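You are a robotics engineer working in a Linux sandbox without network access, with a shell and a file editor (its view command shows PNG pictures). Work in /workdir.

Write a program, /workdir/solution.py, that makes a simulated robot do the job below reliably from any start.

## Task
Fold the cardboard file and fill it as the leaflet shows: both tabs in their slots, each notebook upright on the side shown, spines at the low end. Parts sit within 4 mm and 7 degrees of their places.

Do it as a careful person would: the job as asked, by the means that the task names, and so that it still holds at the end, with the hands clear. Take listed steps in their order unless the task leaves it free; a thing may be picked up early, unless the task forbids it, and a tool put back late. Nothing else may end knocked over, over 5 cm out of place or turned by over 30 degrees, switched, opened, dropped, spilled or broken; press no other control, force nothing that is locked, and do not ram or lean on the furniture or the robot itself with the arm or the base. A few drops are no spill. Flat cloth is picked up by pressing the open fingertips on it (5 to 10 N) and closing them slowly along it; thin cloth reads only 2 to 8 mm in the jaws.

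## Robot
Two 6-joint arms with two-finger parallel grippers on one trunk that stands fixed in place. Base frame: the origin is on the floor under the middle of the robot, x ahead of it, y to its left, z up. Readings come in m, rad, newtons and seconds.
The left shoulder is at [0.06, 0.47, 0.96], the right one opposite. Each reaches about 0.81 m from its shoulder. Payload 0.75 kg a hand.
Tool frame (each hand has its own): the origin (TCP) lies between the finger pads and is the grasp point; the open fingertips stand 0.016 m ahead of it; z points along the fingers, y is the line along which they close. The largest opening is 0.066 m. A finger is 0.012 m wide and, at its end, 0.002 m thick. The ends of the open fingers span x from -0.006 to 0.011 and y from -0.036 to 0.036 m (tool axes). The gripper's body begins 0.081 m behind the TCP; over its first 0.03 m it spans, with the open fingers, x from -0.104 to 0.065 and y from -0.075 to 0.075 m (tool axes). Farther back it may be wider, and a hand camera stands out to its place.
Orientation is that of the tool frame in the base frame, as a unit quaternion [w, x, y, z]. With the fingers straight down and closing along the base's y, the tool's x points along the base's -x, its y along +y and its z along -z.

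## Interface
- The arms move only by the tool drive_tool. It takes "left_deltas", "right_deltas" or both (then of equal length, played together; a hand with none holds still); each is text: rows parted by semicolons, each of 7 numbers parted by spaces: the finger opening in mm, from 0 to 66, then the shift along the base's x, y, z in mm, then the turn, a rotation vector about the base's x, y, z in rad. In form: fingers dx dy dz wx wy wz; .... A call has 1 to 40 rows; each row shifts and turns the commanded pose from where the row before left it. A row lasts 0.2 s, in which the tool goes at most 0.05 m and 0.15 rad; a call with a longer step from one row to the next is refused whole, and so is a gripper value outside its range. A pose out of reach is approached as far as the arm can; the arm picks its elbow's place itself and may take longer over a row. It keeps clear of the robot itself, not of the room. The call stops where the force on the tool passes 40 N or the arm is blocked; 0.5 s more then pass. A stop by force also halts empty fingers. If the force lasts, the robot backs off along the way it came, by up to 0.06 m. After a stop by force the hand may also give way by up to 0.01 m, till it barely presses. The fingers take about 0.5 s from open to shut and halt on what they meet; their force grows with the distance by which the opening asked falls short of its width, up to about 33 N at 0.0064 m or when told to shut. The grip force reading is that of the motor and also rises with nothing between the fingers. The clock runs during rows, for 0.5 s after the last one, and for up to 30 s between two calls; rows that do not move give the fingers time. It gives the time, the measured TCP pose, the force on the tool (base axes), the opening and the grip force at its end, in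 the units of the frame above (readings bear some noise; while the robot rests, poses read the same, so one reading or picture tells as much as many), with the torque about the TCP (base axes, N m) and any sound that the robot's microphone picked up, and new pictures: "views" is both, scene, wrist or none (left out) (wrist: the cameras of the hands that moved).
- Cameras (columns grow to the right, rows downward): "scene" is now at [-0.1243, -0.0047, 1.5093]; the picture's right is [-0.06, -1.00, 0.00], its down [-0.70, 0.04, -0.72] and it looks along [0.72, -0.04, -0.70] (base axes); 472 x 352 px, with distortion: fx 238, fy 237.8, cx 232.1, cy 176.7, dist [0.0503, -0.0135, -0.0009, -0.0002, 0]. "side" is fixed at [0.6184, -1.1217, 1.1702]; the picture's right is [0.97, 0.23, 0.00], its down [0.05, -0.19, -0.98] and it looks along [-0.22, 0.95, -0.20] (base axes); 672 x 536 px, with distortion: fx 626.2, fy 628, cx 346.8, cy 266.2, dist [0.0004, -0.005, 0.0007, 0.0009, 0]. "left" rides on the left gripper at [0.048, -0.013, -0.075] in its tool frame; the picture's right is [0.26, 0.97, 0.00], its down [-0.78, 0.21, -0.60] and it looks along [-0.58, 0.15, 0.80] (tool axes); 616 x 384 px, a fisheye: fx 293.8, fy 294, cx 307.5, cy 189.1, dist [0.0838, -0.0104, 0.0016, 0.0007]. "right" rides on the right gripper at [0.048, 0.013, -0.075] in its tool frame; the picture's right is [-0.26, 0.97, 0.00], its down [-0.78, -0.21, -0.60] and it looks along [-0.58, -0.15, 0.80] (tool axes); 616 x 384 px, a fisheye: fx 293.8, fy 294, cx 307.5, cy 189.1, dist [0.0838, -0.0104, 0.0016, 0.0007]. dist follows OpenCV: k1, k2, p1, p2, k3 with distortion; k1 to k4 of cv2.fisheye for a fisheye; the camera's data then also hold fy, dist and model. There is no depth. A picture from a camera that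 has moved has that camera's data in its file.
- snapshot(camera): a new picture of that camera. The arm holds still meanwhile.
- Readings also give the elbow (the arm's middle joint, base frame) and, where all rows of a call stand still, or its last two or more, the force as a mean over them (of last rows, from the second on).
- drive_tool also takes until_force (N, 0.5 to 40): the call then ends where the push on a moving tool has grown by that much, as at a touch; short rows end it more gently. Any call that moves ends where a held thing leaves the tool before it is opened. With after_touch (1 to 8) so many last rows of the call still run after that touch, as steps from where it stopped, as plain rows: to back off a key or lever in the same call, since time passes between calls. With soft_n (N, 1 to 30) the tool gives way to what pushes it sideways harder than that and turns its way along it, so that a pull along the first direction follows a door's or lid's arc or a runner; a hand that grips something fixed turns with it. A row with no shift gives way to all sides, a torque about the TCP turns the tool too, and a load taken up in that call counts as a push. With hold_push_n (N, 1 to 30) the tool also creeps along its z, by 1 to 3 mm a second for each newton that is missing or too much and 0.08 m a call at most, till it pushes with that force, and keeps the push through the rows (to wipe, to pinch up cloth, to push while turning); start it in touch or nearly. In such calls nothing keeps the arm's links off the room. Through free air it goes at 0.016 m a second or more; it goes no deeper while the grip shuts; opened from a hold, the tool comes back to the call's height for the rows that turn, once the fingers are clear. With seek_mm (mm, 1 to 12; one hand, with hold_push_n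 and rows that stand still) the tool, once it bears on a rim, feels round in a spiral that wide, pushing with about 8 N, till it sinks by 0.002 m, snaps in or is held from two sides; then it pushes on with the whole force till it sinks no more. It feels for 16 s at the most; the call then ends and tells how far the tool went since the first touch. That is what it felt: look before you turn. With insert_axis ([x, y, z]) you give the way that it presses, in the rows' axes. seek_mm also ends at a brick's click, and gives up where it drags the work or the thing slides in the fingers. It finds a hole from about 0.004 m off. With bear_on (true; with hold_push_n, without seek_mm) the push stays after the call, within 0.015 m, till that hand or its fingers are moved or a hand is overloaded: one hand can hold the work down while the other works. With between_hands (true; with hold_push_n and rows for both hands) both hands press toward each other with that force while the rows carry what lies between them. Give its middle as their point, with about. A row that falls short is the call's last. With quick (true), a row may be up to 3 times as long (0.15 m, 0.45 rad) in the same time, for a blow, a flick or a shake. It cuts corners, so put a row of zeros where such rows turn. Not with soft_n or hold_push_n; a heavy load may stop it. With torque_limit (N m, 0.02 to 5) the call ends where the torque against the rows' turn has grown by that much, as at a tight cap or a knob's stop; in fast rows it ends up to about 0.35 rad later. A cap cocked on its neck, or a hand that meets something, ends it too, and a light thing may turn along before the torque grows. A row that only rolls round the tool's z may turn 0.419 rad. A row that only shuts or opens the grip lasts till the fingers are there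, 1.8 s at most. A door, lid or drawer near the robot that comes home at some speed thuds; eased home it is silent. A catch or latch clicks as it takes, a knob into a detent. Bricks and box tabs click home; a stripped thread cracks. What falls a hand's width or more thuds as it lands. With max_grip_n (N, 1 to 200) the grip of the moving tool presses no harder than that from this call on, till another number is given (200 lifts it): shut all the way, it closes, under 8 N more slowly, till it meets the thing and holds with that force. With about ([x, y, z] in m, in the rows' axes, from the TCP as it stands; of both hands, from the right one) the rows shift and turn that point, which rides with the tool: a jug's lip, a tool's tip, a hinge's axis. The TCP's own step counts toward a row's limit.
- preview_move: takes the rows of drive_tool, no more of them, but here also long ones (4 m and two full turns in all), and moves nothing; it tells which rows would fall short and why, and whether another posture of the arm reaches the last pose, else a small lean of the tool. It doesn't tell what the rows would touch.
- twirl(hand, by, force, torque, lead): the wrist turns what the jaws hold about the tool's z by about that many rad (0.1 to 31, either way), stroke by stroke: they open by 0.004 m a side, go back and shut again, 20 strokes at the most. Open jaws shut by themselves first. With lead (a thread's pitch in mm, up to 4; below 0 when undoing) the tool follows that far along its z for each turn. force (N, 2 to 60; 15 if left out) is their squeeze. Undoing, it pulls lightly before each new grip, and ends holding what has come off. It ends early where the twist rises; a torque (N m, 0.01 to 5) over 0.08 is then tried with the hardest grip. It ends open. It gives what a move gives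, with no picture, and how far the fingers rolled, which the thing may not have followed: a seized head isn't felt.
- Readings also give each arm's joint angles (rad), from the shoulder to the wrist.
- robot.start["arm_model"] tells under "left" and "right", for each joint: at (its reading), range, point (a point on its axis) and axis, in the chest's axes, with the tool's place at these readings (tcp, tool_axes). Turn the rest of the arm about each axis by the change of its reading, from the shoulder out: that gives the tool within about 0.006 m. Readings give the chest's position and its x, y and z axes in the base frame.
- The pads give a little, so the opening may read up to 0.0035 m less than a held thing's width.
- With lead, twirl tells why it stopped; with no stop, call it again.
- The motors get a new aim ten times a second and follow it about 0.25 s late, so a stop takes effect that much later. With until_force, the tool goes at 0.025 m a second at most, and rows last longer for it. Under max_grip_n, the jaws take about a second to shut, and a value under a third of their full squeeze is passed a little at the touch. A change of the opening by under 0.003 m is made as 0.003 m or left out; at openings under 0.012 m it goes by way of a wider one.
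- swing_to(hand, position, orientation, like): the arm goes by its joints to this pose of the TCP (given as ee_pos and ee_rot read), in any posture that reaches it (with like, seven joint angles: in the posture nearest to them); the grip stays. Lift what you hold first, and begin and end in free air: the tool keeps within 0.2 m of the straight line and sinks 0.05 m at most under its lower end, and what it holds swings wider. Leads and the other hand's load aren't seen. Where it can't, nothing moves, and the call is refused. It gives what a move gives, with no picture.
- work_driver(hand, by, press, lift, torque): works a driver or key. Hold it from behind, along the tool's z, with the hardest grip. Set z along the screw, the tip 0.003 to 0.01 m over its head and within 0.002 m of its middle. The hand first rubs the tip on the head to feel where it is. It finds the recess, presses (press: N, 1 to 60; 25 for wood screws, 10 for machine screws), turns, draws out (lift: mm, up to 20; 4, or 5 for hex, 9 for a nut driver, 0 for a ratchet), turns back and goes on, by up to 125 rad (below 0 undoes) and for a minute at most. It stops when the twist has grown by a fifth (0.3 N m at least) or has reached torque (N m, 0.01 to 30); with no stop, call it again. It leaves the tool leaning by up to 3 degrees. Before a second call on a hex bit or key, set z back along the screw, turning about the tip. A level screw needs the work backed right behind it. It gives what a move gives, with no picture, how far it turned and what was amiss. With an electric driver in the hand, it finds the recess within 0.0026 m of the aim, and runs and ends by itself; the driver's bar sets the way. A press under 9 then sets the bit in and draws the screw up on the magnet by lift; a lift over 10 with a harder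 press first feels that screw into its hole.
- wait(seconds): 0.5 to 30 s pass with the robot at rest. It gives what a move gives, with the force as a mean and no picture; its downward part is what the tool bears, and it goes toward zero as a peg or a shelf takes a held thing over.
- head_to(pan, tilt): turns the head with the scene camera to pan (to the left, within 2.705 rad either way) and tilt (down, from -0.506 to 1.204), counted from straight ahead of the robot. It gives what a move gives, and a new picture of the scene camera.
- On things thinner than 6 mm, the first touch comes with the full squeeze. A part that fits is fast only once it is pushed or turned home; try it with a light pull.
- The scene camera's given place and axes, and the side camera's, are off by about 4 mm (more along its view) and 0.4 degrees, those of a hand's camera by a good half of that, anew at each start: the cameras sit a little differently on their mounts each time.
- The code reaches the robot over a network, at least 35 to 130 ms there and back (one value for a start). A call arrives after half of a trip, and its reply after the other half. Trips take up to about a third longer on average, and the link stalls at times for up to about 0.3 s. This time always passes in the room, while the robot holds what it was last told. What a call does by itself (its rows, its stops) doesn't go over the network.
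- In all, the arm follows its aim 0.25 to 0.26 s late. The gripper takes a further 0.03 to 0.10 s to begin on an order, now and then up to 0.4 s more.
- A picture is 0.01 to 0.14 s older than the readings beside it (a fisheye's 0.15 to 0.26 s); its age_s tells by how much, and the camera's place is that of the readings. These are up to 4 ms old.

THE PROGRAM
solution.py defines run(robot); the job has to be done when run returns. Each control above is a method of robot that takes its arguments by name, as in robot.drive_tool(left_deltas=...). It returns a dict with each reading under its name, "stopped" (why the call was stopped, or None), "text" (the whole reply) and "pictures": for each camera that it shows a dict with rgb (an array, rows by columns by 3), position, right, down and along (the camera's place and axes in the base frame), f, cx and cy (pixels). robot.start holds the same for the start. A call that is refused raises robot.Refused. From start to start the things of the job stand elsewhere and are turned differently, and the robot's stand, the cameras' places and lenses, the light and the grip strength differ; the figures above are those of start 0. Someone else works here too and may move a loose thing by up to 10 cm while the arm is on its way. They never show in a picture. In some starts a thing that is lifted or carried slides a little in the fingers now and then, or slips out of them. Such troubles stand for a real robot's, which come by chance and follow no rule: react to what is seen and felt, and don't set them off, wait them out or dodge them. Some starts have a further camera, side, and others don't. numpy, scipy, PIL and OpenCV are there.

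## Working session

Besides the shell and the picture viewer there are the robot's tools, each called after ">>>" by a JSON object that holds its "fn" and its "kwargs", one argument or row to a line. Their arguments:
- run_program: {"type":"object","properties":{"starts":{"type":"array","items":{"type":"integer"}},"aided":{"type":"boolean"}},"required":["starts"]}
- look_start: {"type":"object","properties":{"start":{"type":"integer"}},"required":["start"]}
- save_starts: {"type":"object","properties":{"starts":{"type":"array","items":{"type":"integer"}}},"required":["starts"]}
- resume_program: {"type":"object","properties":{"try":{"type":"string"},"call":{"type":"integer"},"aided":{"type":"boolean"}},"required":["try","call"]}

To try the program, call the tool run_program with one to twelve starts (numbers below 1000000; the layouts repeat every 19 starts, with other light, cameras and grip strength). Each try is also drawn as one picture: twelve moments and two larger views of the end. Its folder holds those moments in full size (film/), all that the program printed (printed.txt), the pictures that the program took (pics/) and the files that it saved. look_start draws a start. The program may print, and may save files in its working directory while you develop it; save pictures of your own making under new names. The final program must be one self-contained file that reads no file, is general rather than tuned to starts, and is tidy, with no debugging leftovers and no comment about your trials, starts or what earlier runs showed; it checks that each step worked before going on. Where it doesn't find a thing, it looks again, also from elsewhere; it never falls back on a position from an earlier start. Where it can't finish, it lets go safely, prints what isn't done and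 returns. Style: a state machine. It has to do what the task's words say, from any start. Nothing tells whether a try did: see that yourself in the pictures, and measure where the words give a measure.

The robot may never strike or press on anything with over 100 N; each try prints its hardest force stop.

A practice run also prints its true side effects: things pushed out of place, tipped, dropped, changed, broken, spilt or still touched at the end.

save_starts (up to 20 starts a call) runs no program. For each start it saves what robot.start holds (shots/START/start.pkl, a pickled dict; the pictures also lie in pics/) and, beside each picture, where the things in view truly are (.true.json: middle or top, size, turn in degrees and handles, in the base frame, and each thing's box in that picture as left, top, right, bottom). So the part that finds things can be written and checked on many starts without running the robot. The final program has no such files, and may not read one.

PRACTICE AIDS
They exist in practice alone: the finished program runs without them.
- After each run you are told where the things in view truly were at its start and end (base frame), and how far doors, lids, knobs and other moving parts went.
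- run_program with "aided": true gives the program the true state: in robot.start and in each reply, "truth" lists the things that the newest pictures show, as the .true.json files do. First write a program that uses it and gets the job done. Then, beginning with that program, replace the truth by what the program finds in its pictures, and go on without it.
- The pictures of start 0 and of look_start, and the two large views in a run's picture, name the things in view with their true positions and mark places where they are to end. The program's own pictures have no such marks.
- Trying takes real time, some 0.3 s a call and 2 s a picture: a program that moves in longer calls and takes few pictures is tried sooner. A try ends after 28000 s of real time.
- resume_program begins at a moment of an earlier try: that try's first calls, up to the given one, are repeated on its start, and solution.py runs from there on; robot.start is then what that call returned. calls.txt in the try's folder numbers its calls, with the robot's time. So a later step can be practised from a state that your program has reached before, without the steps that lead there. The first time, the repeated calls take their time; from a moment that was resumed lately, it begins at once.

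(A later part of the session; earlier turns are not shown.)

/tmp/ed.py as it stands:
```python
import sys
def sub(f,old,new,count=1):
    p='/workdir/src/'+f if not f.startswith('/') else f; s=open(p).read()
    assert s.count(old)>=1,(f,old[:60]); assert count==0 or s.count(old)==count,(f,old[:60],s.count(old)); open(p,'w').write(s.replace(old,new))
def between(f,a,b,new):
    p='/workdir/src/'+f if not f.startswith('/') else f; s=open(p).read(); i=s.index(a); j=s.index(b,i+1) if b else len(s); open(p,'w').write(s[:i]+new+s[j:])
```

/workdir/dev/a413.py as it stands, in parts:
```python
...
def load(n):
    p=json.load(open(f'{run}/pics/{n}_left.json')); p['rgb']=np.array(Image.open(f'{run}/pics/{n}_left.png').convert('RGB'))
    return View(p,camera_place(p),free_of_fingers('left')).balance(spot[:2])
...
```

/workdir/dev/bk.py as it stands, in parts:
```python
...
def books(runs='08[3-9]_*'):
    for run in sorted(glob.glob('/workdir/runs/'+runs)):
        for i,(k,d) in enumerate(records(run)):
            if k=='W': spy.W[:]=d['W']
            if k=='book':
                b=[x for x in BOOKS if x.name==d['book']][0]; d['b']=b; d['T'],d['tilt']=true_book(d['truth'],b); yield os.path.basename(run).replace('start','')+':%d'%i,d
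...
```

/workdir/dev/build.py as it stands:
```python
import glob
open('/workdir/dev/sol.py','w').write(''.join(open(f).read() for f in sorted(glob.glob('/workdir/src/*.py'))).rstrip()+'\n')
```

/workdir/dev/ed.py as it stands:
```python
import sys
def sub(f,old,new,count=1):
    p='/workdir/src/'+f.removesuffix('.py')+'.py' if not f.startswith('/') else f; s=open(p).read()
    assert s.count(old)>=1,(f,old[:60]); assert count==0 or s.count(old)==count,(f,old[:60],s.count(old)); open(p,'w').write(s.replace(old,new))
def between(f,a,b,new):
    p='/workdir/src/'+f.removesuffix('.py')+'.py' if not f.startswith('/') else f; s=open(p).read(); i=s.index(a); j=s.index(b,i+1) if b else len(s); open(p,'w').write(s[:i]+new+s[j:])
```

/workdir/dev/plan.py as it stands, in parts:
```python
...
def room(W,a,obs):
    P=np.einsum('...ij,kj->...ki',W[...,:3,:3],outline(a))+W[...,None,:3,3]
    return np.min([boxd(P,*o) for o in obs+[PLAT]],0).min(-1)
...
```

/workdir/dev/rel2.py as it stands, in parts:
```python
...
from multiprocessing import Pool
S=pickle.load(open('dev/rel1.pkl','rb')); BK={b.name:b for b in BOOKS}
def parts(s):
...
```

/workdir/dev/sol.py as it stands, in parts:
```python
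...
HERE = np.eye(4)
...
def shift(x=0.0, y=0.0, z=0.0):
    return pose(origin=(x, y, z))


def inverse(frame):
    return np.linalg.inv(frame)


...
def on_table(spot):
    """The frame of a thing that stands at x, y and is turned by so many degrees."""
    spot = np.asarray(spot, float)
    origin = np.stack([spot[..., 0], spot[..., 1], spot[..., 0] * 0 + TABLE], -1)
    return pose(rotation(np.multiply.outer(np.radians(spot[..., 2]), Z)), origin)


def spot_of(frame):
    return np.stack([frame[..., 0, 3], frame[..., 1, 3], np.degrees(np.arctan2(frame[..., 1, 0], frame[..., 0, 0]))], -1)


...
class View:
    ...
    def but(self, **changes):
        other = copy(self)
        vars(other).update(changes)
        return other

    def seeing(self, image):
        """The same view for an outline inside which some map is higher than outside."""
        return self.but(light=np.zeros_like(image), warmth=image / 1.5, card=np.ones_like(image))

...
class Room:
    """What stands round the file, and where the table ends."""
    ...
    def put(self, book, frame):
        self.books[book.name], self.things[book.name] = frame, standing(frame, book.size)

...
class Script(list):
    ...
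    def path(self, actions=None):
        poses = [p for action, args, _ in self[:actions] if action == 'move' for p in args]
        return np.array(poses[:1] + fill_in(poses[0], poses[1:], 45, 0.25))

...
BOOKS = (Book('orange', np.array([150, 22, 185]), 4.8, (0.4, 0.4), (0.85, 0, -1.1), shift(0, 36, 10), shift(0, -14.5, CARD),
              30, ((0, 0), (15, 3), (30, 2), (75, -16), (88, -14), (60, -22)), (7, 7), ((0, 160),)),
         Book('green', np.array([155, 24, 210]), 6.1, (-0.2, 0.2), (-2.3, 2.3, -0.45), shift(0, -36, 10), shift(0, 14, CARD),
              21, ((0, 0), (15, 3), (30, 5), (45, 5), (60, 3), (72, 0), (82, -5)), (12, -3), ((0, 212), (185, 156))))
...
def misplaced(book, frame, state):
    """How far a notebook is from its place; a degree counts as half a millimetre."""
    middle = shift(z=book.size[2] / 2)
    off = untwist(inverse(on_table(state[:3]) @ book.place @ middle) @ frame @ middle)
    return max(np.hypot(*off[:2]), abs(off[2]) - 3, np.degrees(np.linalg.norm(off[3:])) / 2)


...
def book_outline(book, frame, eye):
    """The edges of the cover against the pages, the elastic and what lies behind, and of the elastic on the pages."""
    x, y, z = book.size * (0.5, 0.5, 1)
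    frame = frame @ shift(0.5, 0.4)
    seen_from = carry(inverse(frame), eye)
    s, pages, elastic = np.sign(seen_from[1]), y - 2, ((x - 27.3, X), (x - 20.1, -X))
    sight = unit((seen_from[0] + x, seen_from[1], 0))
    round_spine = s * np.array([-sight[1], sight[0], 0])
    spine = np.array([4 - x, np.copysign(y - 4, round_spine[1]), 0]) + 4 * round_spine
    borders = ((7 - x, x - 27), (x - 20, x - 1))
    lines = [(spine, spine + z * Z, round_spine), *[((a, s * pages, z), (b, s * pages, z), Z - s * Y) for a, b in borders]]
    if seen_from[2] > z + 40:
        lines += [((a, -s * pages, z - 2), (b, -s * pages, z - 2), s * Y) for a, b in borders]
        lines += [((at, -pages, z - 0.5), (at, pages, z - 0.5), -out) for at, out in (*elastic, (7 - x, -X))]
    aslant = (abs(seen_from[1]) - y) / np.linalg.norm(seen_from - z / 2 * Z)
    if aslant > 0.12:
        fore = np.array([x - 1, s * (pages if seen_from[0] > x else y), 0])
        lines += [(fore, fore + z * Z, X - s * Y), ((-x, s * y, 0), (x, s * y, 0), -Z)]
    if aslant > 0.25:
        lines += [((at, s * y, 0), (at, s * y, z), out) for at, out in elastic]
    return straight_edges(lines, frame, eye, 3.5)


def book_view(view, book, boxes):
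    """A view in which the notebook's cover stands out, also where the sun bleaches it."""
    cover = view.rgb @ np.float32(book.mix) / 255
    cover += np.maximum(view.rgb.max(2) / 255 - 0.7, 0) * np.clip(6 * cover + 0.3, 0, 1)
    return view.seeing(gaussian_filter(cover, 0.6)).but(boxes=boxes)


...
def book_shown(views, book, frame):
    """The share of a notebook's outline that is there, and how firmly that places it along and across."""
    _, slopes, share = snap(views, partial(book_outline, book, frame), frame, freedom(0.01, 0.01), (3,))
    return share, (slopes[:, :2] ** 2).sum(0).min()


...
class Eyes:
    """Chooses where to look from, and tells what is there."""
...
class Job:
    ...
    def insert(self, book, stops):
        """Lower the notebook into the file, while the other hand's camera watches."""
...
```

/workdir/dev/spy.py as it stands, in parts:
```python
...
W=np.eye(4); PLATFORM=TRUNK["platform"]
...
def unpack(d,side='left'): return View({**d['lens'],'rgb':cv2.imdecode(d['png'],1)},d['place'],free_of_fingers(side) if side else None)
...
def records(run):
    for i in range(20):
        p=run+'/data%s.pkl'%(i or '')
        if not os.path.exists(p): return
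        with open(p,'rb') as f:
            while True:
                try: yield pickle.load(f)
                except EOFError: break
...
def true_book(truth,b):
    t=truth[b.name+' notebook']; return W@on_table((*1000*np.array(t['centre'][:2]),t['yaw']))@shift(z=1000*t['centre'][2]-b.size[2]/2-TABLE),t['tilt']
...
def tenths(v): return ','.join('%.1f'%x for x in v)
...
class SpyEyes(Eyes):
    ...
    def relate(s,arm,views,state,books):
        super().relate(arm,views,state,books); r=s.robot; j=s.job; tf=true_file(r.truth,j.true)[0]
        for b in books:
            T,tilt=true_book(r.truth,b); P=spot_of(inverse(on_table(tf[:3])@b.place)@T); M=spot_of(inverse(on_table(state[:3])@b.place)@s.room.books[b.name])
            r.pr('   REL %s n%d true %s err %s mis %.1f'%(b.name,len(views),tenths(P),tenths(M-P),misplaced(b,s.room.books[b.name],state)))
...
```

```bash
cd /workdir && cp dev/sol.py /tmp/sol_before.py && cat > dev/edit.py <<'EOF'
from ed import *
sub('68_survey','''    """A view in which the notebook's cover stands out, also where the sun bleaches it."""''','''    """A view in which the notebook's cover stands out, also where the sun bleaches it, and the elastic on the pages."""''')
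sub('68_survey','''    return view.seeing(gaussian_filter(cover, 0.6)).but(boxes=boxes)''','''    cover -= np.maximum(view.rgb.min(2) / 255 - 0.5, 0) / 2
    return view.seeing(gaussian_filter(cover, 0.6)).but(boxes=boxes)''')
EOF
python3 dev/edit.py && python3 dev/build.py && cat > dev/rel6.py <<'EOF'
import sys; sys.path.insert(0,'/workdir/dev')
from spy import *
import final_106 as old
from multiprocessing import Pool
BK={b.name:b for b in BOOKS}
def work(run):
    out=[]
    for kind,d in records(run):
        if kind=='W': W[:]=d['W']
        if kind=='book' and (d['held'] or d['side']=='right') and d['found'] is not None:
            b=BK[d['book']]; T=true_book(d['truth'],b)[0]; m=shift(z=b.size[2]/2); raw=[unpack(v,d['side']) for v in d['views']]
            if abs(inverse(T)@d['found'])[:3,3].max()>20: continue
            r=[]
            ic=[old.book_view(v,b,d['boxes']) for v in raw]; r.append(np.r_[(inverse(T@m)@d['found']@m)[:3,3],old.book_shown(ic,b,d['found'])])
            ic=[book_view(v,b,d['boxes']) for v in raw]; F=(fit_held_book if d['held'] else fit_book)(ic,b,d['frame']); r.append(np.r_[(inverse(T@m)@F@m)[:3,3],book_shown(ic,b,F)])
            out.append((run,d['held'],b.name,np.array(r)))
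    return out
if __name__=='__main__':
    with Pool(2) as p: O=[o for r in p.map(work,sorted(glob.glob('runs/10[125]*')+glob.glob('runs/097*')),1) for o in r]
    for held in(0,1):
        for n in BK:
            A=np.array([o[3] for o in O if o[1]==held and o[2]==n])
            for k in(0,1): print(held,n,len(A),'new' if k else 'old','mean',np.round(A[:,k].mean(0),2).tolist(),'sd',np.round(A[:,k,:3].std(0),2).tolist(),'max',tenths(abs(A[:,k,:3]).max(0)),'least share',np.round(np.sort(A[:,k,3])[:4],2).tolist())
EOF
OMP_NUM_THREADS=1 OPENBLAS_NUM_THREADS=1 timeout 560 python3 dev/rel6.py
```

```text
0 orange 29 old mean [-0.98, -0.04, 0.14, 0.74, 70.22] sd [1.17, 1.08, 0.52] max 4.1,3.0,1.8 least share [0.5, 0.6, 0.68, 0.68]
0 orange 29 new mean [-0.95, -0.49, 0.06, 0.76, 74.72] sd [1.18, 1.08, 0.53] max 4.0,3.4,2.0 least share [0.53, 0.63, 0.69, 0.69]
0 green 29 old mean [-1.05, -0.31, -0.86, 0.79, 89.43] sd [1.63, 1.1, 0.57] max 5.7,3.7,1.9 least share [0.54, 0.6, 0.64, 0.66]
0 green 29 new mean [-1.05, -0.74, -0.86, 0.79, 89.33] sd [1.62, 1.08, 0.57] max 5.7,4.0,1.9 least share [0.54, 0.6, 0.65, 0.65]
1 orange 42 old mean [0.17, 0.08, 0.06, 0.92, 125.36] sd [0.94, 0.83, 2.74] max 3.9,3.4,16.9 least share [0.53, 0.83, 0.84, 0.86]
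1 orange 42 new mean [0.08, -0.33, -0.43, 0.94, 127.97] sd [0.74, 0.84, 0.75] max 2.5,3.0,2.4 least share [0.83, 0.84, 0.85, 0.87]
1 green 42 old mean [-0.02, 0.27, -0.44, 0.97, 136.14] sd [0.82, 0.8, 0.82] max 2.6,2.0,3.4 least share [0.87, 0.93, 0.94, 0.95]
1 green 42 new mean [-0.03, -0.13, -0.41, 0.97, 136.23] sd [0.84, 0.8, 0.81] max 2.5,2.4,3.2 least share [0.87, 0.94, 0.94, 0.95]
```

```bash
cd /workdir && sed -i 's/frame = frame @ shift(0.5, 0.4)/frame = frame @ shift(0.5, 0.3)/' src/68_survey.py && python3 dev/build.py && cat > dev/rel7.py <<'EOF'
import sys; sys.path.insert(0,'/workdir/dev')
from spy import *
S=pickle.load(open('dev/rel1.pkl','rb')); BK={b.name:b for b in BOOKS}
class A:
    target=HERE
    def boxes(s,t): return []
arm=A(); arm.partner=A()
for i in (217,232,151,10):
    s=S[i]; room=Room(); st=s['file']['found']; room.file_states=[st]; raw=[unpack(v) for v in s['file']['views']]; books={}
    for d in s['books']: raw+=[unpack(v) for v in d['views']]; room.put(BK[d['book']],d['found']); books[d['book']]=BK[d['book']]
    t=time.process_time(); Eyes(None,room).relate(arm,raw,st,books.values())
    for n,b in books.items(): print(i,n,tenths(spot_of(inverse(on_table(st[:3])@b.place)@room.books[n])-spot_of(s['rel'][n])),'%.1f'%misplaced(b,room.books[n],st),'%.1fs'%(time.process_time()-t))
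EOF
python3 dev/rel7.py && python3 -m pyflakes dev/sol.py; cp dev/wrapper.py solution.py
```

```text
217 orange 1.2,0.0,-0.2 1.6 13.8s
217 green 0.5,0.2,-0.3 0.5 13.8s
232 orange 0.4,-2.2,0.2 0.4 9.0s
151 orange 0.6,-0.5,-0.2 0.6 4.6s
151 green -0.2,1.0,0.1 1.8 4.6s
10 orange 0.1,2.1,1.0 0.7 1.3s
python3.13: No module named pyflakes
```

>>> {"fn": "run_program", "kwargs": {
  "starts": [413,409,320,314,412,432,417,418],
  "aided": true
}}

```text
start 413: the program ran to its end; ended at 1749 s after 941 calls; force stops 1, the hardest at 43 N; side effects: none; picture: runs/107_start413/film.png
truly, at the start (base frame, m): cardboard file middle [0.361, 0.247, 0.741], turned -67.0 degrees; orange notebook middle [0.625, -0.119, 0.842], turned 39.0 degrees; green notebook middle [0.67, -0.175, 0.855], turned 39.0 degrees; cardboard file first side middle [0.291, 0.204, 0.741], turned to -0.0 degrees (shut 90.0, open 0.0); cardboard file second side middle [0.441, 0.269, 0.741], turned to -0.0 degrees (shut 90.0, open 0.0); cardboard file first side tall ear middle [0.321, 0.113, 0.741], turned to 0.0 degrees (shut 90.0, open 0.0); cardboard file tall outer wall middle [0.424, 0.102, 0.741], turned to 0.0 degrees (shut 90.0, open 0.0); cardboard file second side tall ear middle [0.486, 0.184, 0.741], turned to 0.0 degrees (shut 90.0, open 0.0); cardboard file first side low ear middle [0.265, 0.322, 0.741], turned to 0.0 degrees (shut 90.0, open 0.0); cardboard file second side low ear middle [0.373, 0.369, 0.741], turned to 0.0 degrees (shut 90.0, open 0.0); cardboard file low outer wall middle [0.311, 0.363, 0.741], turned to 0.0 degrees (shut 90.0, open 0.0); cardboard file tall wall top middle [0.449, 0.043, 0.741], turned to -0.0 degrees (shut 90.0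, open 0.0); cardboard file low wall top middle [0.298, 0.393, 0.741], turned to -0.0 degrees (shut 90.0, open 0.0); cardboard file low inner wall middle [0.286, 0.422, 0.741], turned to -0.0 degrees (shut 90.0, open 0.0); file leaflet middle [0.645, 0.373, 0.873], turned -36.0 degrees; cardboard file tall inner wall middle [0.474, -0.014, 0.741], turned to -0.0 degrees (shut 90.0, open 0.0)
truly, at the end (base frame, m): cardboard file middle [0.367, 0.019, 0.741], turned 120.0 degrees; orange notebook middle [0.379, 0.026, 0.835], turned 120.0 degrees; green notebook middle [0.354, 0.012, 0.848], turned 121.0 degrees; file leaflet middle [0.645, 0.373, 0.873], turned -36.0 degrees; blue cloth middle [0.424, 0.707, 0.761], its own corners [[0.378, 0.801, 0.741], [0.402, 0.691, 0.741], [0.477, 0.579, 0.741], [0.462, 0.808, 0.744]], 24% lying open
truly, parts that move: cardboard file first side turns from 90 (shut) to 0 (open) degrees: -0 at the start, -0 to 122.2 on the way, 90.4 at the end; cardboard file second side turns from 90 (shut) to 0 (open) degrees: -0 at the start, -0 to 124.3 on the way, 89.9 at the end; cardboard file first side tall ear turns from 90 (shut) to 0 (open) degrees: 0 at the start, -3 to 116.6 on the way, 89 at the end; cardboard file tall outer wall turns from 90 (shut) to 0 (open) degrees: 0 at the start, -0.9 to 90.9 on the way, 89.8 at the end; cardboard file second side tall ear turns from 90 (shut) to 0 (open) degrees: 0 at the start, 0 to 117.9 on the way, 89 at the end; cardboard file first side low ear turns from 90 (shut) to 0 (open) degrees: 0 at the start, 0 to 117.1 on the way, 89 at the end; cardboard file second side low ear turns from 90 (shut) to 0 (open) degrees: 0 at the start, 0 to 115.9 on the way, 89 at the end; cardboard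 file low outer wall turns from 90 (shut) to 0 (open) degrees: 0 at the start, -1.8 to 96 on the way, 89.5 at the end
The file is folded and filled.

start 409: the program ran to its end; ended at 2080 s after 989 calls; force stops 0; side effects: none; picture: runs/107_start409/film.png
truly, at the start (base frame, m): cardboard file middle [0.516, 0.28, 0.741], turned -122.0 degrees; orange notebook middle [0.426, -0.146, 0.842], turned 24.0 degrees; green notebook middle [0.455, -0.212, 0.855], turned 24.0 degrees; cardboard file tall wall top middle [0.398, 0.092, 0.741], turned to -0.0 degrees (shut 90.0, open 0.0); cardboard file first side tall ear middle [0.383, 0.237, 0.741], turned to 0.0 degrees (shut 90.0, open 0.0); cardboard file tall outer wall middle [0.432, 0.146, 0.741], turned to 0.0 degrees (shut 90.0, open 0.0); cardboard file tall inner wall middle [0.365, 0.039, 0.741], turned to -0.0 degrees (shut 90.0, open 0.0); blue plug middle [0.582, -0.579, 0.746], turned 0.0 degrees; cardboard file first side middle [0.441, 0.314, 0.741], turned to -0.0 degrees (shut 90.0, open 0.0); cardboard file second side tall ear middle [0.535, 0.141, 0.741], turned to 0.0 degrees (shut 90.0, open 0.0); cardboard file second side middle [0.579, 0.227, 0.741], turned to -0.0 degrees (shut 90.0, open 0.0); green plug middle [0.68, -0.577, 0.746], turned 0.0 degrees
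truly, at the end (base frame, m): cardboard file middle [0.42, 0.061, 0.741], turned 70.0 degrees; orange notebook middle [0.436, 0.056, 0.835], turned 71.0 degrees; green notebook middle [0.406, 0.065, 0.848], turned 71.0 degrees; cardboard file tall wall top middle [0.452, 0.149, 0.862], turned to 94.8 degrees (shut 90.0, open 0.0); blue plug middle [0.582, -0.579, 0.746], turned 0.0 degrees; cardboard file second side tall ear middle [0.435, 0.155, 0.8], turned to 89.0 degrees (shut 90.0, open 0.0); cardboard file tall outer wall middle [0.453, 0.152, 0.802], turned to 89.8 degrees (shut 90.0, open 0.0); cardboard file tall inner wall middle [0.451, 0.146, 0.803], turned to 84.8 degrees (shut 90.0, open 0.0)
truly, parts that move: cardboard file tall wall top turns from 90 (shut) to 0 (open) degrees: -0 at the start, -0.2 to 157.4 on the way, 94.8 at the end; cardboard file first side tall ear turns from 90 (shut) to 0 (open) degrees: 0 at the start, 0 to 118.8 on the way, 89 at the end; cardboard file tall outer wall turns from 90 (shut) to 0 (open) degrees: 0 at the start, -1.1 to 90.6 on the way, 89.8 at the end; cardboard file tall inner wall turns from 90 (shut) to 0 (open) degrees: -0 at the start, -0.1 to 106.5 on the way, 84.8 at the end; cardboard file first side turns from 90 (shut) to 0 (open) degrees: -0 at the start, -0.1 to 122 on the way, 90.6 at the end; cardboard file second side tall ear turns from 90 (shut) to 0 (open) degrees: 0 at the start, -0.8 to 112.1 on the way, 89 at the end; cardboard file second side turns from 90 (shut) to 0 (open) degrees: -0 at the start, -0 to 123.1 on the way, 90.1 at the end; cardboard file first side low ear turns from 90 (shut) to 0 (open) degrees: 0 at the start, 0 to 121.1 on the way, 89 at the end
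Trouble: what the hand came for does not look as it did
The file is folded and filled.

start 320: the program ran to its end; ended at 1872 s after 1005 calls; force stops 0; side effects: none; picture: runs/107_start320/film.png
truly, at the start (base frame, m): cardboard file middle [0.359, 0.267, 0.741], turned -39.0 degrees; orange notebook middle [0.581, -0.05, 0.842], turned 62.0 degrees; green notebook middle [0.645, -0.084, 0.855], turned 62.0 degrees; cardboard file first side middle [0.317, 0.196, 0.741], turned to -0.0 degrees (shut 90.0, open 0.0); cardboard file second side middle [0.419, 0.323, 0.741], turned to -0.0 degrees (shut 90.0, open 0.0); cardboard file first side tall ear middle [0.386, 0.129, 0.741], turned to 0.0 degrees (shut 90.0, open 0.0); cardboard file first side low ear middle [0.239, 0.288, 0.741], turned to 0.0 degrees (shut 90.0, open 0.0); cardboard file tall outer wall middle [0.482, 0.168, 0.741], turned to 0.0 degrees (shut 90.0, open 0.0); cardboard file low outer wall middle [0.26, 0.346, 0.741], turned to 0.0 degrees (shut 90.0, open 0.0); cardboard file second side tall ear middle [0.499, 0.269, 0.741], turned to 0.0 degrees (shut 90.0, open 0.0); cardboard file second side low ear middle [0.312, 0.38, 0.741], turned to 0.0 degrees (shut 90.0, open 0.0); cardboard file low wall top middle [0.235, 0.366, 0.741], turned to -0.0 degrees (shut 90.0, open 0.0); file leaflet middle [0.601, 0.394, 0.873], turned -40.0 degrees; cardboard file tall wall top middle [0.532, 0.128, 0.741], turned to -0.0 degrees (shut 90.0, open 0.0); cardboard file low inner wall middle [0.21, 0.386, 0.741], turned to -0.0 degrees (shut 90.0, open 0.0); cardboard file tall inner wall middle [0.58, 0.089, 0.741], turned to -0.0 degrees (shut 90.0, open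 0.0)
truly, at the end (base frame, m): cardboard file middle [0.37, 0.035, 0.741], turned 110.0 degrees; orange notebook middle [0.384, 0.04, 0.835], turned 111.0 degrees; green notebook middle [0.356, 0.032, 0.848], turned 110.0 degrees; file leaflet middle [0.601, 0.394, 0.873], turned -40.0 degrees; cardboard file tall wall top middle [0.337, 0.124, 0.862], turned to 94.6 degrees (shut 90.0, open 0.0); blue cloth middle [0.389, 0.743, 0.761], its own corners [[0.342, 0.836, 0.741], [0.367, 0.726, 0.741], [0.441, 0.614, 0.741], [0.426, 0.844, 0.744]], 24% lying open
truly, parts that move: cardboard file first side turns from 90 (shut) to 0 (open) degrees: -0 at the start, -0 to 123.6 on the way, 90.6 at the end; cardboard file second side turns from 90 (shut) to 0 (open) degrees: -0 at the start, -0 to 122.5 on the way, 90.6 at the end; cardboard file first side tall ear turns from 90 (shut) to 0 (open) degrees: 0 at the start, -1.2 to 106.9 on the way, 89 at the end; cardboard file first side low ear turns from 90 (shut) to 0 (open) degrees: 0 at the start, 0 to 118.9 on the way, 89 at the end; cardboard file tall outer wall turns from 90 (shut) to 0 (open) degrees: 0 at the start, -1.4 to 90.8 on the way, 89.8 at the end; cardboard file low outer wall turns from 90 (shut) to 0 (open) degrees: 0 at the start, -1.9 to 95.3 on the way, 89.5 at the end; cardboard file second side tall ear turns from 90 (shut) to 0 (open) degrees: 0 at the start, 0 to 117.2 on the way, 89 at the end; cardboard file second side low ear turns from 90 (shut) to 0 (open) degrees: 0 at the start, 0 to 116.3 on the way, 89 at the end
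Trouble: what the hand came for does not look as it did
Trouble: what the hand came for does not look as it did
The file is folded and filled.

start 314: the program ran to its end; ended at 1736 s after 901 calls; force stops 0; side effects: none; picture: runs/107_start314/film.png
truly, at the start (base frame, m): cardboard file middle [0.516, 0.28, 0.741], turned -122.0 degrees; orange notebook middle [0.425, -0.144, 0.842], turned 24.0 degrees; green notebook middle [0.454, -0.209, 0.855], turned 24.0 degrees; cardboard file first side tall ear middle [0.383, 0.237, 0.741], turned to 0.0 degrees (shut 90.0, open 0.0); cardboard file tall outer wall middle [0.432, 0.146, 0.741], turned to 0.0 degrees (shut 90.0, open 0.0); cardboard file first side middle [0.441, 0.314, 0.741], turned to -0.0 degrees (shut 90.0, open 0.0); cardboard file tall wall top middle [0.398, 0.092, 0.741], turned to -0.0 degrees (shut 90.0, open 0.0); cardboard file tall inner wall middle [0.365, 0.039, 0.741], turned to -0.0 degrees (shut 90.0, open 0.0); cardboard file second side tall ear middle [0.535, 0.141, 0.741], turned to 0.0 degrees (shut 90.0, open 0.0); blue plug middle [0.582, -0.579, 0.746], turned 0.0 degrees; cardboard file second side middle [0.579, 0.227, 0.741], turned to -0.0 degrees (shut 90.0, open 0.0); cardboard file first side low ear middle [0.524, 0.402, 0.741], turned to 0.0 degrees (shut 90.0, open 0.0); cardboard file low outer wall middle [0.584, 0.387, 0.741], turned to 0.0 degrees (shut 90.0, open 0.0); cardboard file second side low ear middle [0.623, 0.34, 0.741], turned to 0.0 degrees (shut 90.0, open 0.0); cardboard file low wall top middle [0.601, 0.414, 0.741], turned to -0.0 degrees (shut 90.0, open 0.0); green plug middle [0.68, -0.577, 0.746], turned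 0.0 degrees
truly, at the end (base frame, m): cardboard file middle [0.343, -0.001, 0.741], turned 70.0 degrees; orange notebook middle [0.357, -0.005, 0.835], turned 70.0 degrees; green notebook middle [0.33, 0.003, 0.848], turned 70.0 degrees; blue plug middle [0.582, -0.579, 0.746], turned 0.0 degrees
truly, parts that move: cardboard file first side tall ear turns from 90 (shut) to 0 (open) degrees: 0 at the start, 0 to 118.6 on the way, 89 at the end; cardboard file tall outer wall turns from 90 (shut) to 0 (open) degrees: 0 at the start, -1.1 to 90.8 on the way, 89.8 at the end; cardboard file first side turns from 90 (shut) to 0 (open) degrees: -0 at the start, -0 to 121.8 on the way, 90.1 at the end; cardboard file tall wall top turns from 90 (shut) to 0 (open) degrees: -0 at the start, -0.2 to 157 on the way, 94.6 at the end; cardboard file tall inner wall turns from 90 (shut) to 0 (open) degrees: -0 at the start, -0.1 to 98.5 on the way, 85.1 at the end; cardboard file second side tall ear turns from 90 (shut) to 0 (open) degrees: 0 at the start, 0 to 112.7 on the way, 89 at the end; cardboard file second side turns from 90 (shut) to 0 (open) degrees: -0 at the start, -0.1 to 124 on the way, 90.6 at the end; cardboard file first side low ear turns from 90 (shut) to 0 (open) degrees: 0 at the start, 0 to 120.7 on the way, 89 at the end
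The file is folded and filled.

start 412: the program ran to its end; ended at 2230 s after 1188 calls; force stops 1, the hardest at 51 N; side effects: none; picture: runs/107_start412/film.png
truly, at the start (base frame, m): cardboard file middle [0.403, 0.194, 0.741], turned -73.0 degrees; orange notebook middle [0.687, -0.124, 0.842], turned 24.0 degrees; green notebook middle [0.716, -0.19, 0.855], turned 24.0 degrees; cardboard file first side middle [0.328, 0.159, 0.741], turned to -0.0 degrees (shut 90.0, open 0.0); cardboard file first side tall ear middle [0.348, 0.065, 0.741], turned to 0.0 degrees (shut 90.0, open 0.0); cardboard file first side low ear middle [0.316, 0.279, 0.741], turned to 0.0 degrees (shut 90.0, open 0.0); cardboard file tall outer wall middle [0.449, 0.043, 0.741], turned to 0.0 degrees (shut 90.0, open 0.0); cardboard file low outer wall middle [0.366, 0.315, 0.741], turned to 0.0 degrees (shut 90.0, open 0.0); cardboard file second side middle [0.484, 0.206, 0.741], turned to -0.0 degrees (shut 90.0, open 0.0); cardboard file tall inner wall middle [0.485, -0.078, 0.741], turned to -0.0 degrees (shut 90.0, open 0.0); cardboard file tall wall top middle [0.467, -0.019, 0.741], turned to -0.0 degrees (shut 90.0, open 0.0); cardboard file second side low ear middle [0.428, 0.313, 0.741], turned to 0.0 degrees (shut 90.0, open 0.0); cardboard file low wall top middle [0.357, 0.346, 0.741], turned to -0.0 degrees (shut 90.0, open 0.0); cardboard file second side tall ear middle [0.52, 0.117, 0.741], turned to 0.0 degrees (shut 90.0, open 0.0); cardboard file low inner wall middle [0.348, 0.376, 0.741], turned to -0.0 degrees (shut 90.0, open 0.0); file leaflet middle [0.689, 0.343, 0.873], turned -49.0 degrees
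truly, at the end (base frame, m): cardboard file middle [0.39, -0.029, 0.741], turned -12.0 degrees; orange notebook middle [0.386, -0.042, 0.835], turned -13.0 degrees; green notebook middle [0.393, -0.014, 0.848], turned -11.0 degrees; file leaflet middle [0.689, 0.343, 0.873], turned -49.0 degrees; blue cloth middle [0.459, 0.672, 0.761], its own corners [[0.413, 0.766, 0.741], [0.438, 0.656, 0.741], [0.512, 0.544, 0.741], [0.497, 0.773, 0.744]], 24% lying open
truly, parts that move: cardboard file first side turns from 90 (shut) to 0 (open) degrees: -0 at the start, -0 to 118.1 on the way, 90.5 at the end; cardboard file first side tall ear turns from 90 (shut) to 0 (open) degrees: 0 at the start, 0 to 116.9 on the way, 89 at the end; cardboard file first side low ear turns from 90 (shut) to 0 (open) degrees: 0 at the start, 0 to 117.8 on the way, 89 at the end; cardboard file tall outer wall turns from 90 (shut) to 0 (open) degrees: 0 at the start, -1.7 to 90.1 on the way, 89.8 at the end; cardboard file low outer wall turns from 90 (shut) to 0 (open) degrees: 0 at the start, -6.8 to 98.5 on the way, 89.5 at the end; cardboard file second side turns from 90 (shut) to 0 (open) degrees: -0 at the start, -0.1 to 124.6 on the way, 89.7 at the end; cardboard file tall inner wall turns from 90 (shut) to 0 (open) degrees: -0 at the start, -0.1 to 105.6 on the way, 91 at the end; cardboard file tall wall top turns from 90 (shut) to 0 (open) degrees: -0 at the start, -0.1 to 156.8 on the way, 88.7 at the end
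Trouble: the hand met something on its way to the card
Trouble: the green notebook met something
The file is folded and filled.

start 432: the program ran to its end; ended at 2192 s after 1159 calls; force stops 0; side effects: none; picture: runs/107_start432/film.png
truly, at the start (base frame, m): cardboard file middle [0.361, 0.247, 0.741], turned -67.0 degrees; orange notebook middle [0.625, -0.119, 0.842], turned 39.0 degrees; green notebook middle [0.67, -0.175, 0.855], turned 39.0 degrees; cardboard file tall inner wall middle [0.474, -0.014, 0.741], turned to -0.0 degrees (shut 90.0, open 0.0); cardboard file first side middle [0.291, 0.204, 0.741], turned to -0.0 degrees (shut 90.0, open 0.0); cardboard file second side middle [0.441, 0.269, 0.741], turned to -0.0 degrees (shut 90.0, open 0.0); cardboard file first side tall ear middle [0.321, 0.113, 0.741], turned to 0.0 degrees (shut 90.0, open 0.0); cardboard file tall wall top middle [0.449, 0.043, 0.741], turned to -0.0 degrees (shut 90.0, open 0.0); cardboard file tall outer wall middle [0.424, 0.102, 0.741], turned to 0.0 degrees (shut 90.0, open 0.0); cardboard file second side tall ear middle [0.486, 0.184, 0.741], turned to 0.0 degrees (shut 90.0, open 0.0); cardboard file first side low ear middle [0.265, 0.322, 0.741], turned to 0.0 degrees (shut 90.0, open 0.0); cardboard file second side low ear middle [0.373, 0.369, 0.741], turned to 0.0 degrees (shut 90.0, open 0.0); cardboard file low outer wall middle [0.311, 0.363, 0.741], turned to 0.0 degrees (shut 90.0, open 0.0); cardboard file low wall top middle [0.298, 0.393, 0.741], turned to -0.0 degrees (shut 90.0, open 0.0); cardboard file low inner wall middle [0.286, 0.422, 0.741], turned to -0.0 degrees (shut 90.0, open 0.0); file leaflet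 middle [0.645, 0.373, 0.873], turned -36.0 degrees
truly, at the end (base frame, m): cardboard file middle [0.36, 0.08, 0.741], turned 48.0 degrees; orange notebook middle [0.37, 0.072, 0.835], turned 48.0 degrees; green notebook middle [0.349, 0.091, 0.848], turned 48.0 degrees; file leaflet middle [0.645, 0.373, 0.873], turned -36.0 degrees; cardboard file tall wall top middle [0.423, 0.15, 0.862], turned to 94.7 degrees (shut 90.0, open 0.0); blue cloth middle [0.424, 0.707, 0.761], its own corners [[0.378, 0.801, 0.741], [0.402, 0.691, 0.741], [0.477, 0.579, 0.741], [0.462, 0.808, 0.744]], 24% lying open; cardboard file second side tall ear middle [0.41, 0.162, 0.8], turned to 89.0 degrees (shut 90.0, open 0.0); cardboard file tall outer wall middle [0.425, 0.153, 0.802], turned to 89.8 degrees (shut 90.0, open 0.0); cardboard file tall inner wall middle [0.42, 0.148, 0.803], turned to 85.1 degrees (shut 90.0, open 0.0)
truly, parts that move: cardboard file tall inner wall turns from 90 (shut) to 0 (open) degrees: -0 at the start, -0.1 to 105.9 on the way, 85.1 at the end; cardboard file first side turns from 90 (shut) to 0 (open) degrees: -0 at the start, -0 to 123.3 on the way, 90.5 at the end; cardboard file second side turns from 90 (shut) to 0 (open) degrees: -0 at the start, -0 to 124.7 on the way, 90.4 at the end; cardboard file first side tall ear turns from 90 (shut) to 0 (open) degrees: 0 at the start, -1.5 to 117.9 on the way, 89 at the end; cardboard file tall wall top turns from 90 (shut) to 0 (open) degrees: -0 at the start, -0.1 to 156.9 on the way, 94.7 at the end; cardboard file tall outer wall turns from 90 (shut) to 0 (open) degrees: 0 at the start, -0.8 to 90 on the way, 89.8 at the end; cardboard file second side tall ear turns from 90 (shut)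 to 0 (open) degrees: 0 at the start, 0 to 116.8 on the way, 89 at the end; cardboard file first side low ear turns from 90 (shut) to 0 (open) degrees: 0 at the start, 0 to 111.4 on the way, 89 at the end
The file is folded and filled.

start 417: the program ran to its end; ended at 1607 s after 866 calls; force stops 0; side effects: none; picture: runs/107_start417/film.png
truly, at the start (base frame, m): cardboard file middle [0.414, 0.311, 0.741], turned -118.0 degrees; orange notebook middle [0.367, -0.151, 0.842], turned 11.0 degrees; green notebook middle [0.381, -0.221, 0.855], turned 11.0 degrees; notebook rack middle [0.374, -0.186, 0.775], turned -79.0 degrees; cardboard file tall inner wall middle [0.283, 0.059, 0.741], turned to -0.0 degrees (shut 90.0, open 0.0); cardboard file tall outer wall middle [0.341, 0.171, 0.741], turned to 0.0 degrees (shut 90.0, open 0.0); cardboard file tall wall top middle [0.312, 0.114, 0.741], turned to -0.0 degrees (shut 90.0, open 0.0); cardboard file first side tall ear middle [0.285, 0.257, 0.741], turned to 0.0 degrees (shut 90.0, open 0.0); cardboard file second side tall ear middle [0.444, 0.174, 0.741], turned to 0.0 degrees (shut 90.0, open 0.0); cardboard file first side middle [0.337, 0.339, 0.741], turned to -0.0 degrees (shut 90.0, open 0.0); cardboard file second side middle [0.481, 0.263, 0.741], turned to -0.0 degrees (shut 90.0, open 0.0); cardboard file first side low ear middle [0.412, 0.433, 0.741], turned to 0.0 degrees (shut 90.0, open 0.0); file leaflet middle [0.681, 0.222, 0.873], turned -83.0 degrees
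truly, at the end (base frame, m): cardboard file middle [0.272, 0.018, 0.741], turned 100.0 degrees; orange notebook middle [0.286, 0.02, 0.835], turned 100.0 degrees; green notebook middle [0.259, 0.016, 0.848], turned 100.0 degrees; blue plug middle [0.482, -0.579, 0.746], turned 0.0 degrees; green plug middle [0.58, -0.577, 0.746], turned 0.0 degrees; green plug middle [0.632, -0.585, 0.746], turned 0.0 degrees
truly, parts that move: cardboard file tall inner wall turns from 90 (shut) to 0 (open) degrees: -0 at the start, -0.2 to 98.8 on the way, 85.7 at the end; cardboard file tall outer wall turns from 90 (shut) to 0 (open) degrees: 0 at the start, -0.9 to 90.7 on the way, 89.8 at the end; cardboard file tall wall top turns from 90 (shut) to 0 (open) degrees: -0 at the start, -0.2 to 156.9 on the way, 94 at the end; cardboard file first side tall ear turns from 90 (shut) to 0 (open) degrees: 0 at the start, -1 to 118 on the way, 89 at the end; cardboard file second side tall ear turns from 90 (shut) to 0 (open) degrees: 0 at the start, -0.9 to 116.1 on the way, 89 at the end; cardboard file first side turns from 90 (shut) to 0 (open) degrees: -0 at the start, -0 to 121.6 on the way, 90.6 at the end; cardboard file second side turns from 90 (shut) to 0 (open) degrees: -0 at the start, -0 to 125.5 on the way, 90.5 at the end; cardboard file first side low ear turns from 90 (shut) to 0 (open) degrees: 0 at the start, 0 to 120.5 on the way, 89 at the end
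The file is folded and filled.

start 418: the program ran to its end; ended at 1608 s after 771 calls; force stops 0; side effects: none; picture: runs/107_start418/film.png
truly, at the start (base frame, m): cardboard file middle [0.372, 0.171, 0.741], turned -71.0 degrees; orange notebook middle [0.638, -0.188, 0.842], turned 75.0 degrees; green notebook middle [0.708, -0.207, 0.855], turned 75.0 degrees; cardboard file first side middle [0.298, 0.133, 0.741], turned to -0.0 degrees (shut 90.0, open 0.0); cardboard file first side tall ear middle [0.322, 0.04, 0.741], turned to 0.0 degrees (shut 90.0, open 0.0); cardboard file first side low ear middle [0.281, 0.253, 0.741], turned to 0.0 degrees (shut 90.0, open 0.0); cardboard file low outer wall middle [0.33, 0.291, 0.741], turned to 0.0 degrees (shut 90.0, open 0.0); cardboard file tall outer wall middle [0.423, 0.022, 0.741], turned to 0.0 degrees (shut 90.0, open 0.0); cardboard file second side middle [0.452, 0.187, 0.741], turned to -0.0 degrees (shut 90.0, open 0.0); cardboard file low wall top middle [0.32, 0.321, 0.741], turned to -0.0 degrees (shut 90.0, open 0.0); cardboard file second side low ear middle [0.392, 0.291, 0.741], turned to 0.0 degrees (shut 90.0, open 0.0); cardboard file low inner wall middle [0.309, 0.351, 0.741], turned to -0.0 degrees (shut 90.0, open 0.0); cardboard file second side tall ear middle [0.492, 0.099, 0.741], turned to 0.0 degrees (shut 90.0, open 0.0); cardboard file tall wall top middle [0.444, -0.039, 0.741], turned to -0.0 degrees (shut 90.0, open 0.0)
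truly, at the end (base frame, m): cardboard file middle [0.378, 0.079, 0.742], turned -71.0 degrees; orange notebook middle [0.638, -0.188, 0.842], turned 75.0 degrees; green notebook middle [0.708, -0.207, 0.855], turned 75.0 degrees; file leaflet middle [0.635, 0.355, 0.873], turned -46.0 degrees; blue cloth middle [0.459, 0.672, 0.761], its own corners [[0.413, 0.766, 0.741], [0.438, 0.656, 0.741], [0.512, 0.544, 0.741], [0.497, 0.773, 0.744]], 24% lying open; cardboard file low wall top middle [0.347, 0.168, 0.8], turned to 82.3 degrees (shut 90.0, open 0.0)
truly, parts that move: cardboard file first side turns from 90 (shut) to 0 (open) degrees: -0 at the start, -0 to 122 on the way, 90.6 at the end; cardboard file first side tall ear turns from 90 (shut) to 0 (open) degrees: 0 at the start, -0.7 to 111.8 on the way, 89 at the end; cardboard file first side low ear turns from 90 (shut) to 0 (open) degrees: 0 at the start, 0 to 117.8 on the way, 89 at the end; cardboard file low outer wall turns from 90 (shut) to 0 (open) degrees: 0 at the start, -1.7 to 96.4 on the way, 89.5 at the end; cardboard file tall outer wall turns from 90 (shut) to 0 (open) degrees: 0 at the start, -1 to 90.8 on the way, 89.8 at the end; cardboard file second side turns from 90 (shut) to 0 (open) degrees: -0 at the start, -0 to 123.7 on the way, 90.6 at the end; cardboard file low wall top turns from 90 (shut) to 0 (open) degrees: -0 at the start, -0.5 to 127.5 on the way, 82.3 at the end; cardboard file second side low ear turns from 90 (shut) to 0 (open) degrees: 0 at the start, 0 to 115.6 on the way, 89 at the end
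Trouble: no room to put the orange notebook in its place
Trouble: no room to put the orange notebook in its place
Trouble: no room to put the orange notebook in its place
Trouble: no room to put the orange notebook in its place
Trouble: no room to put the orange notebook in its place
Trouble: no room to put the orange notebook in its place
Trouble: no room to put the orange notebook in its place
Trouble: no room to put the orange notebook in its place
Trouble: no room to put the orange notebook in its place
Not done: put the orange notebook in its place; put the green notebook in its place.
```

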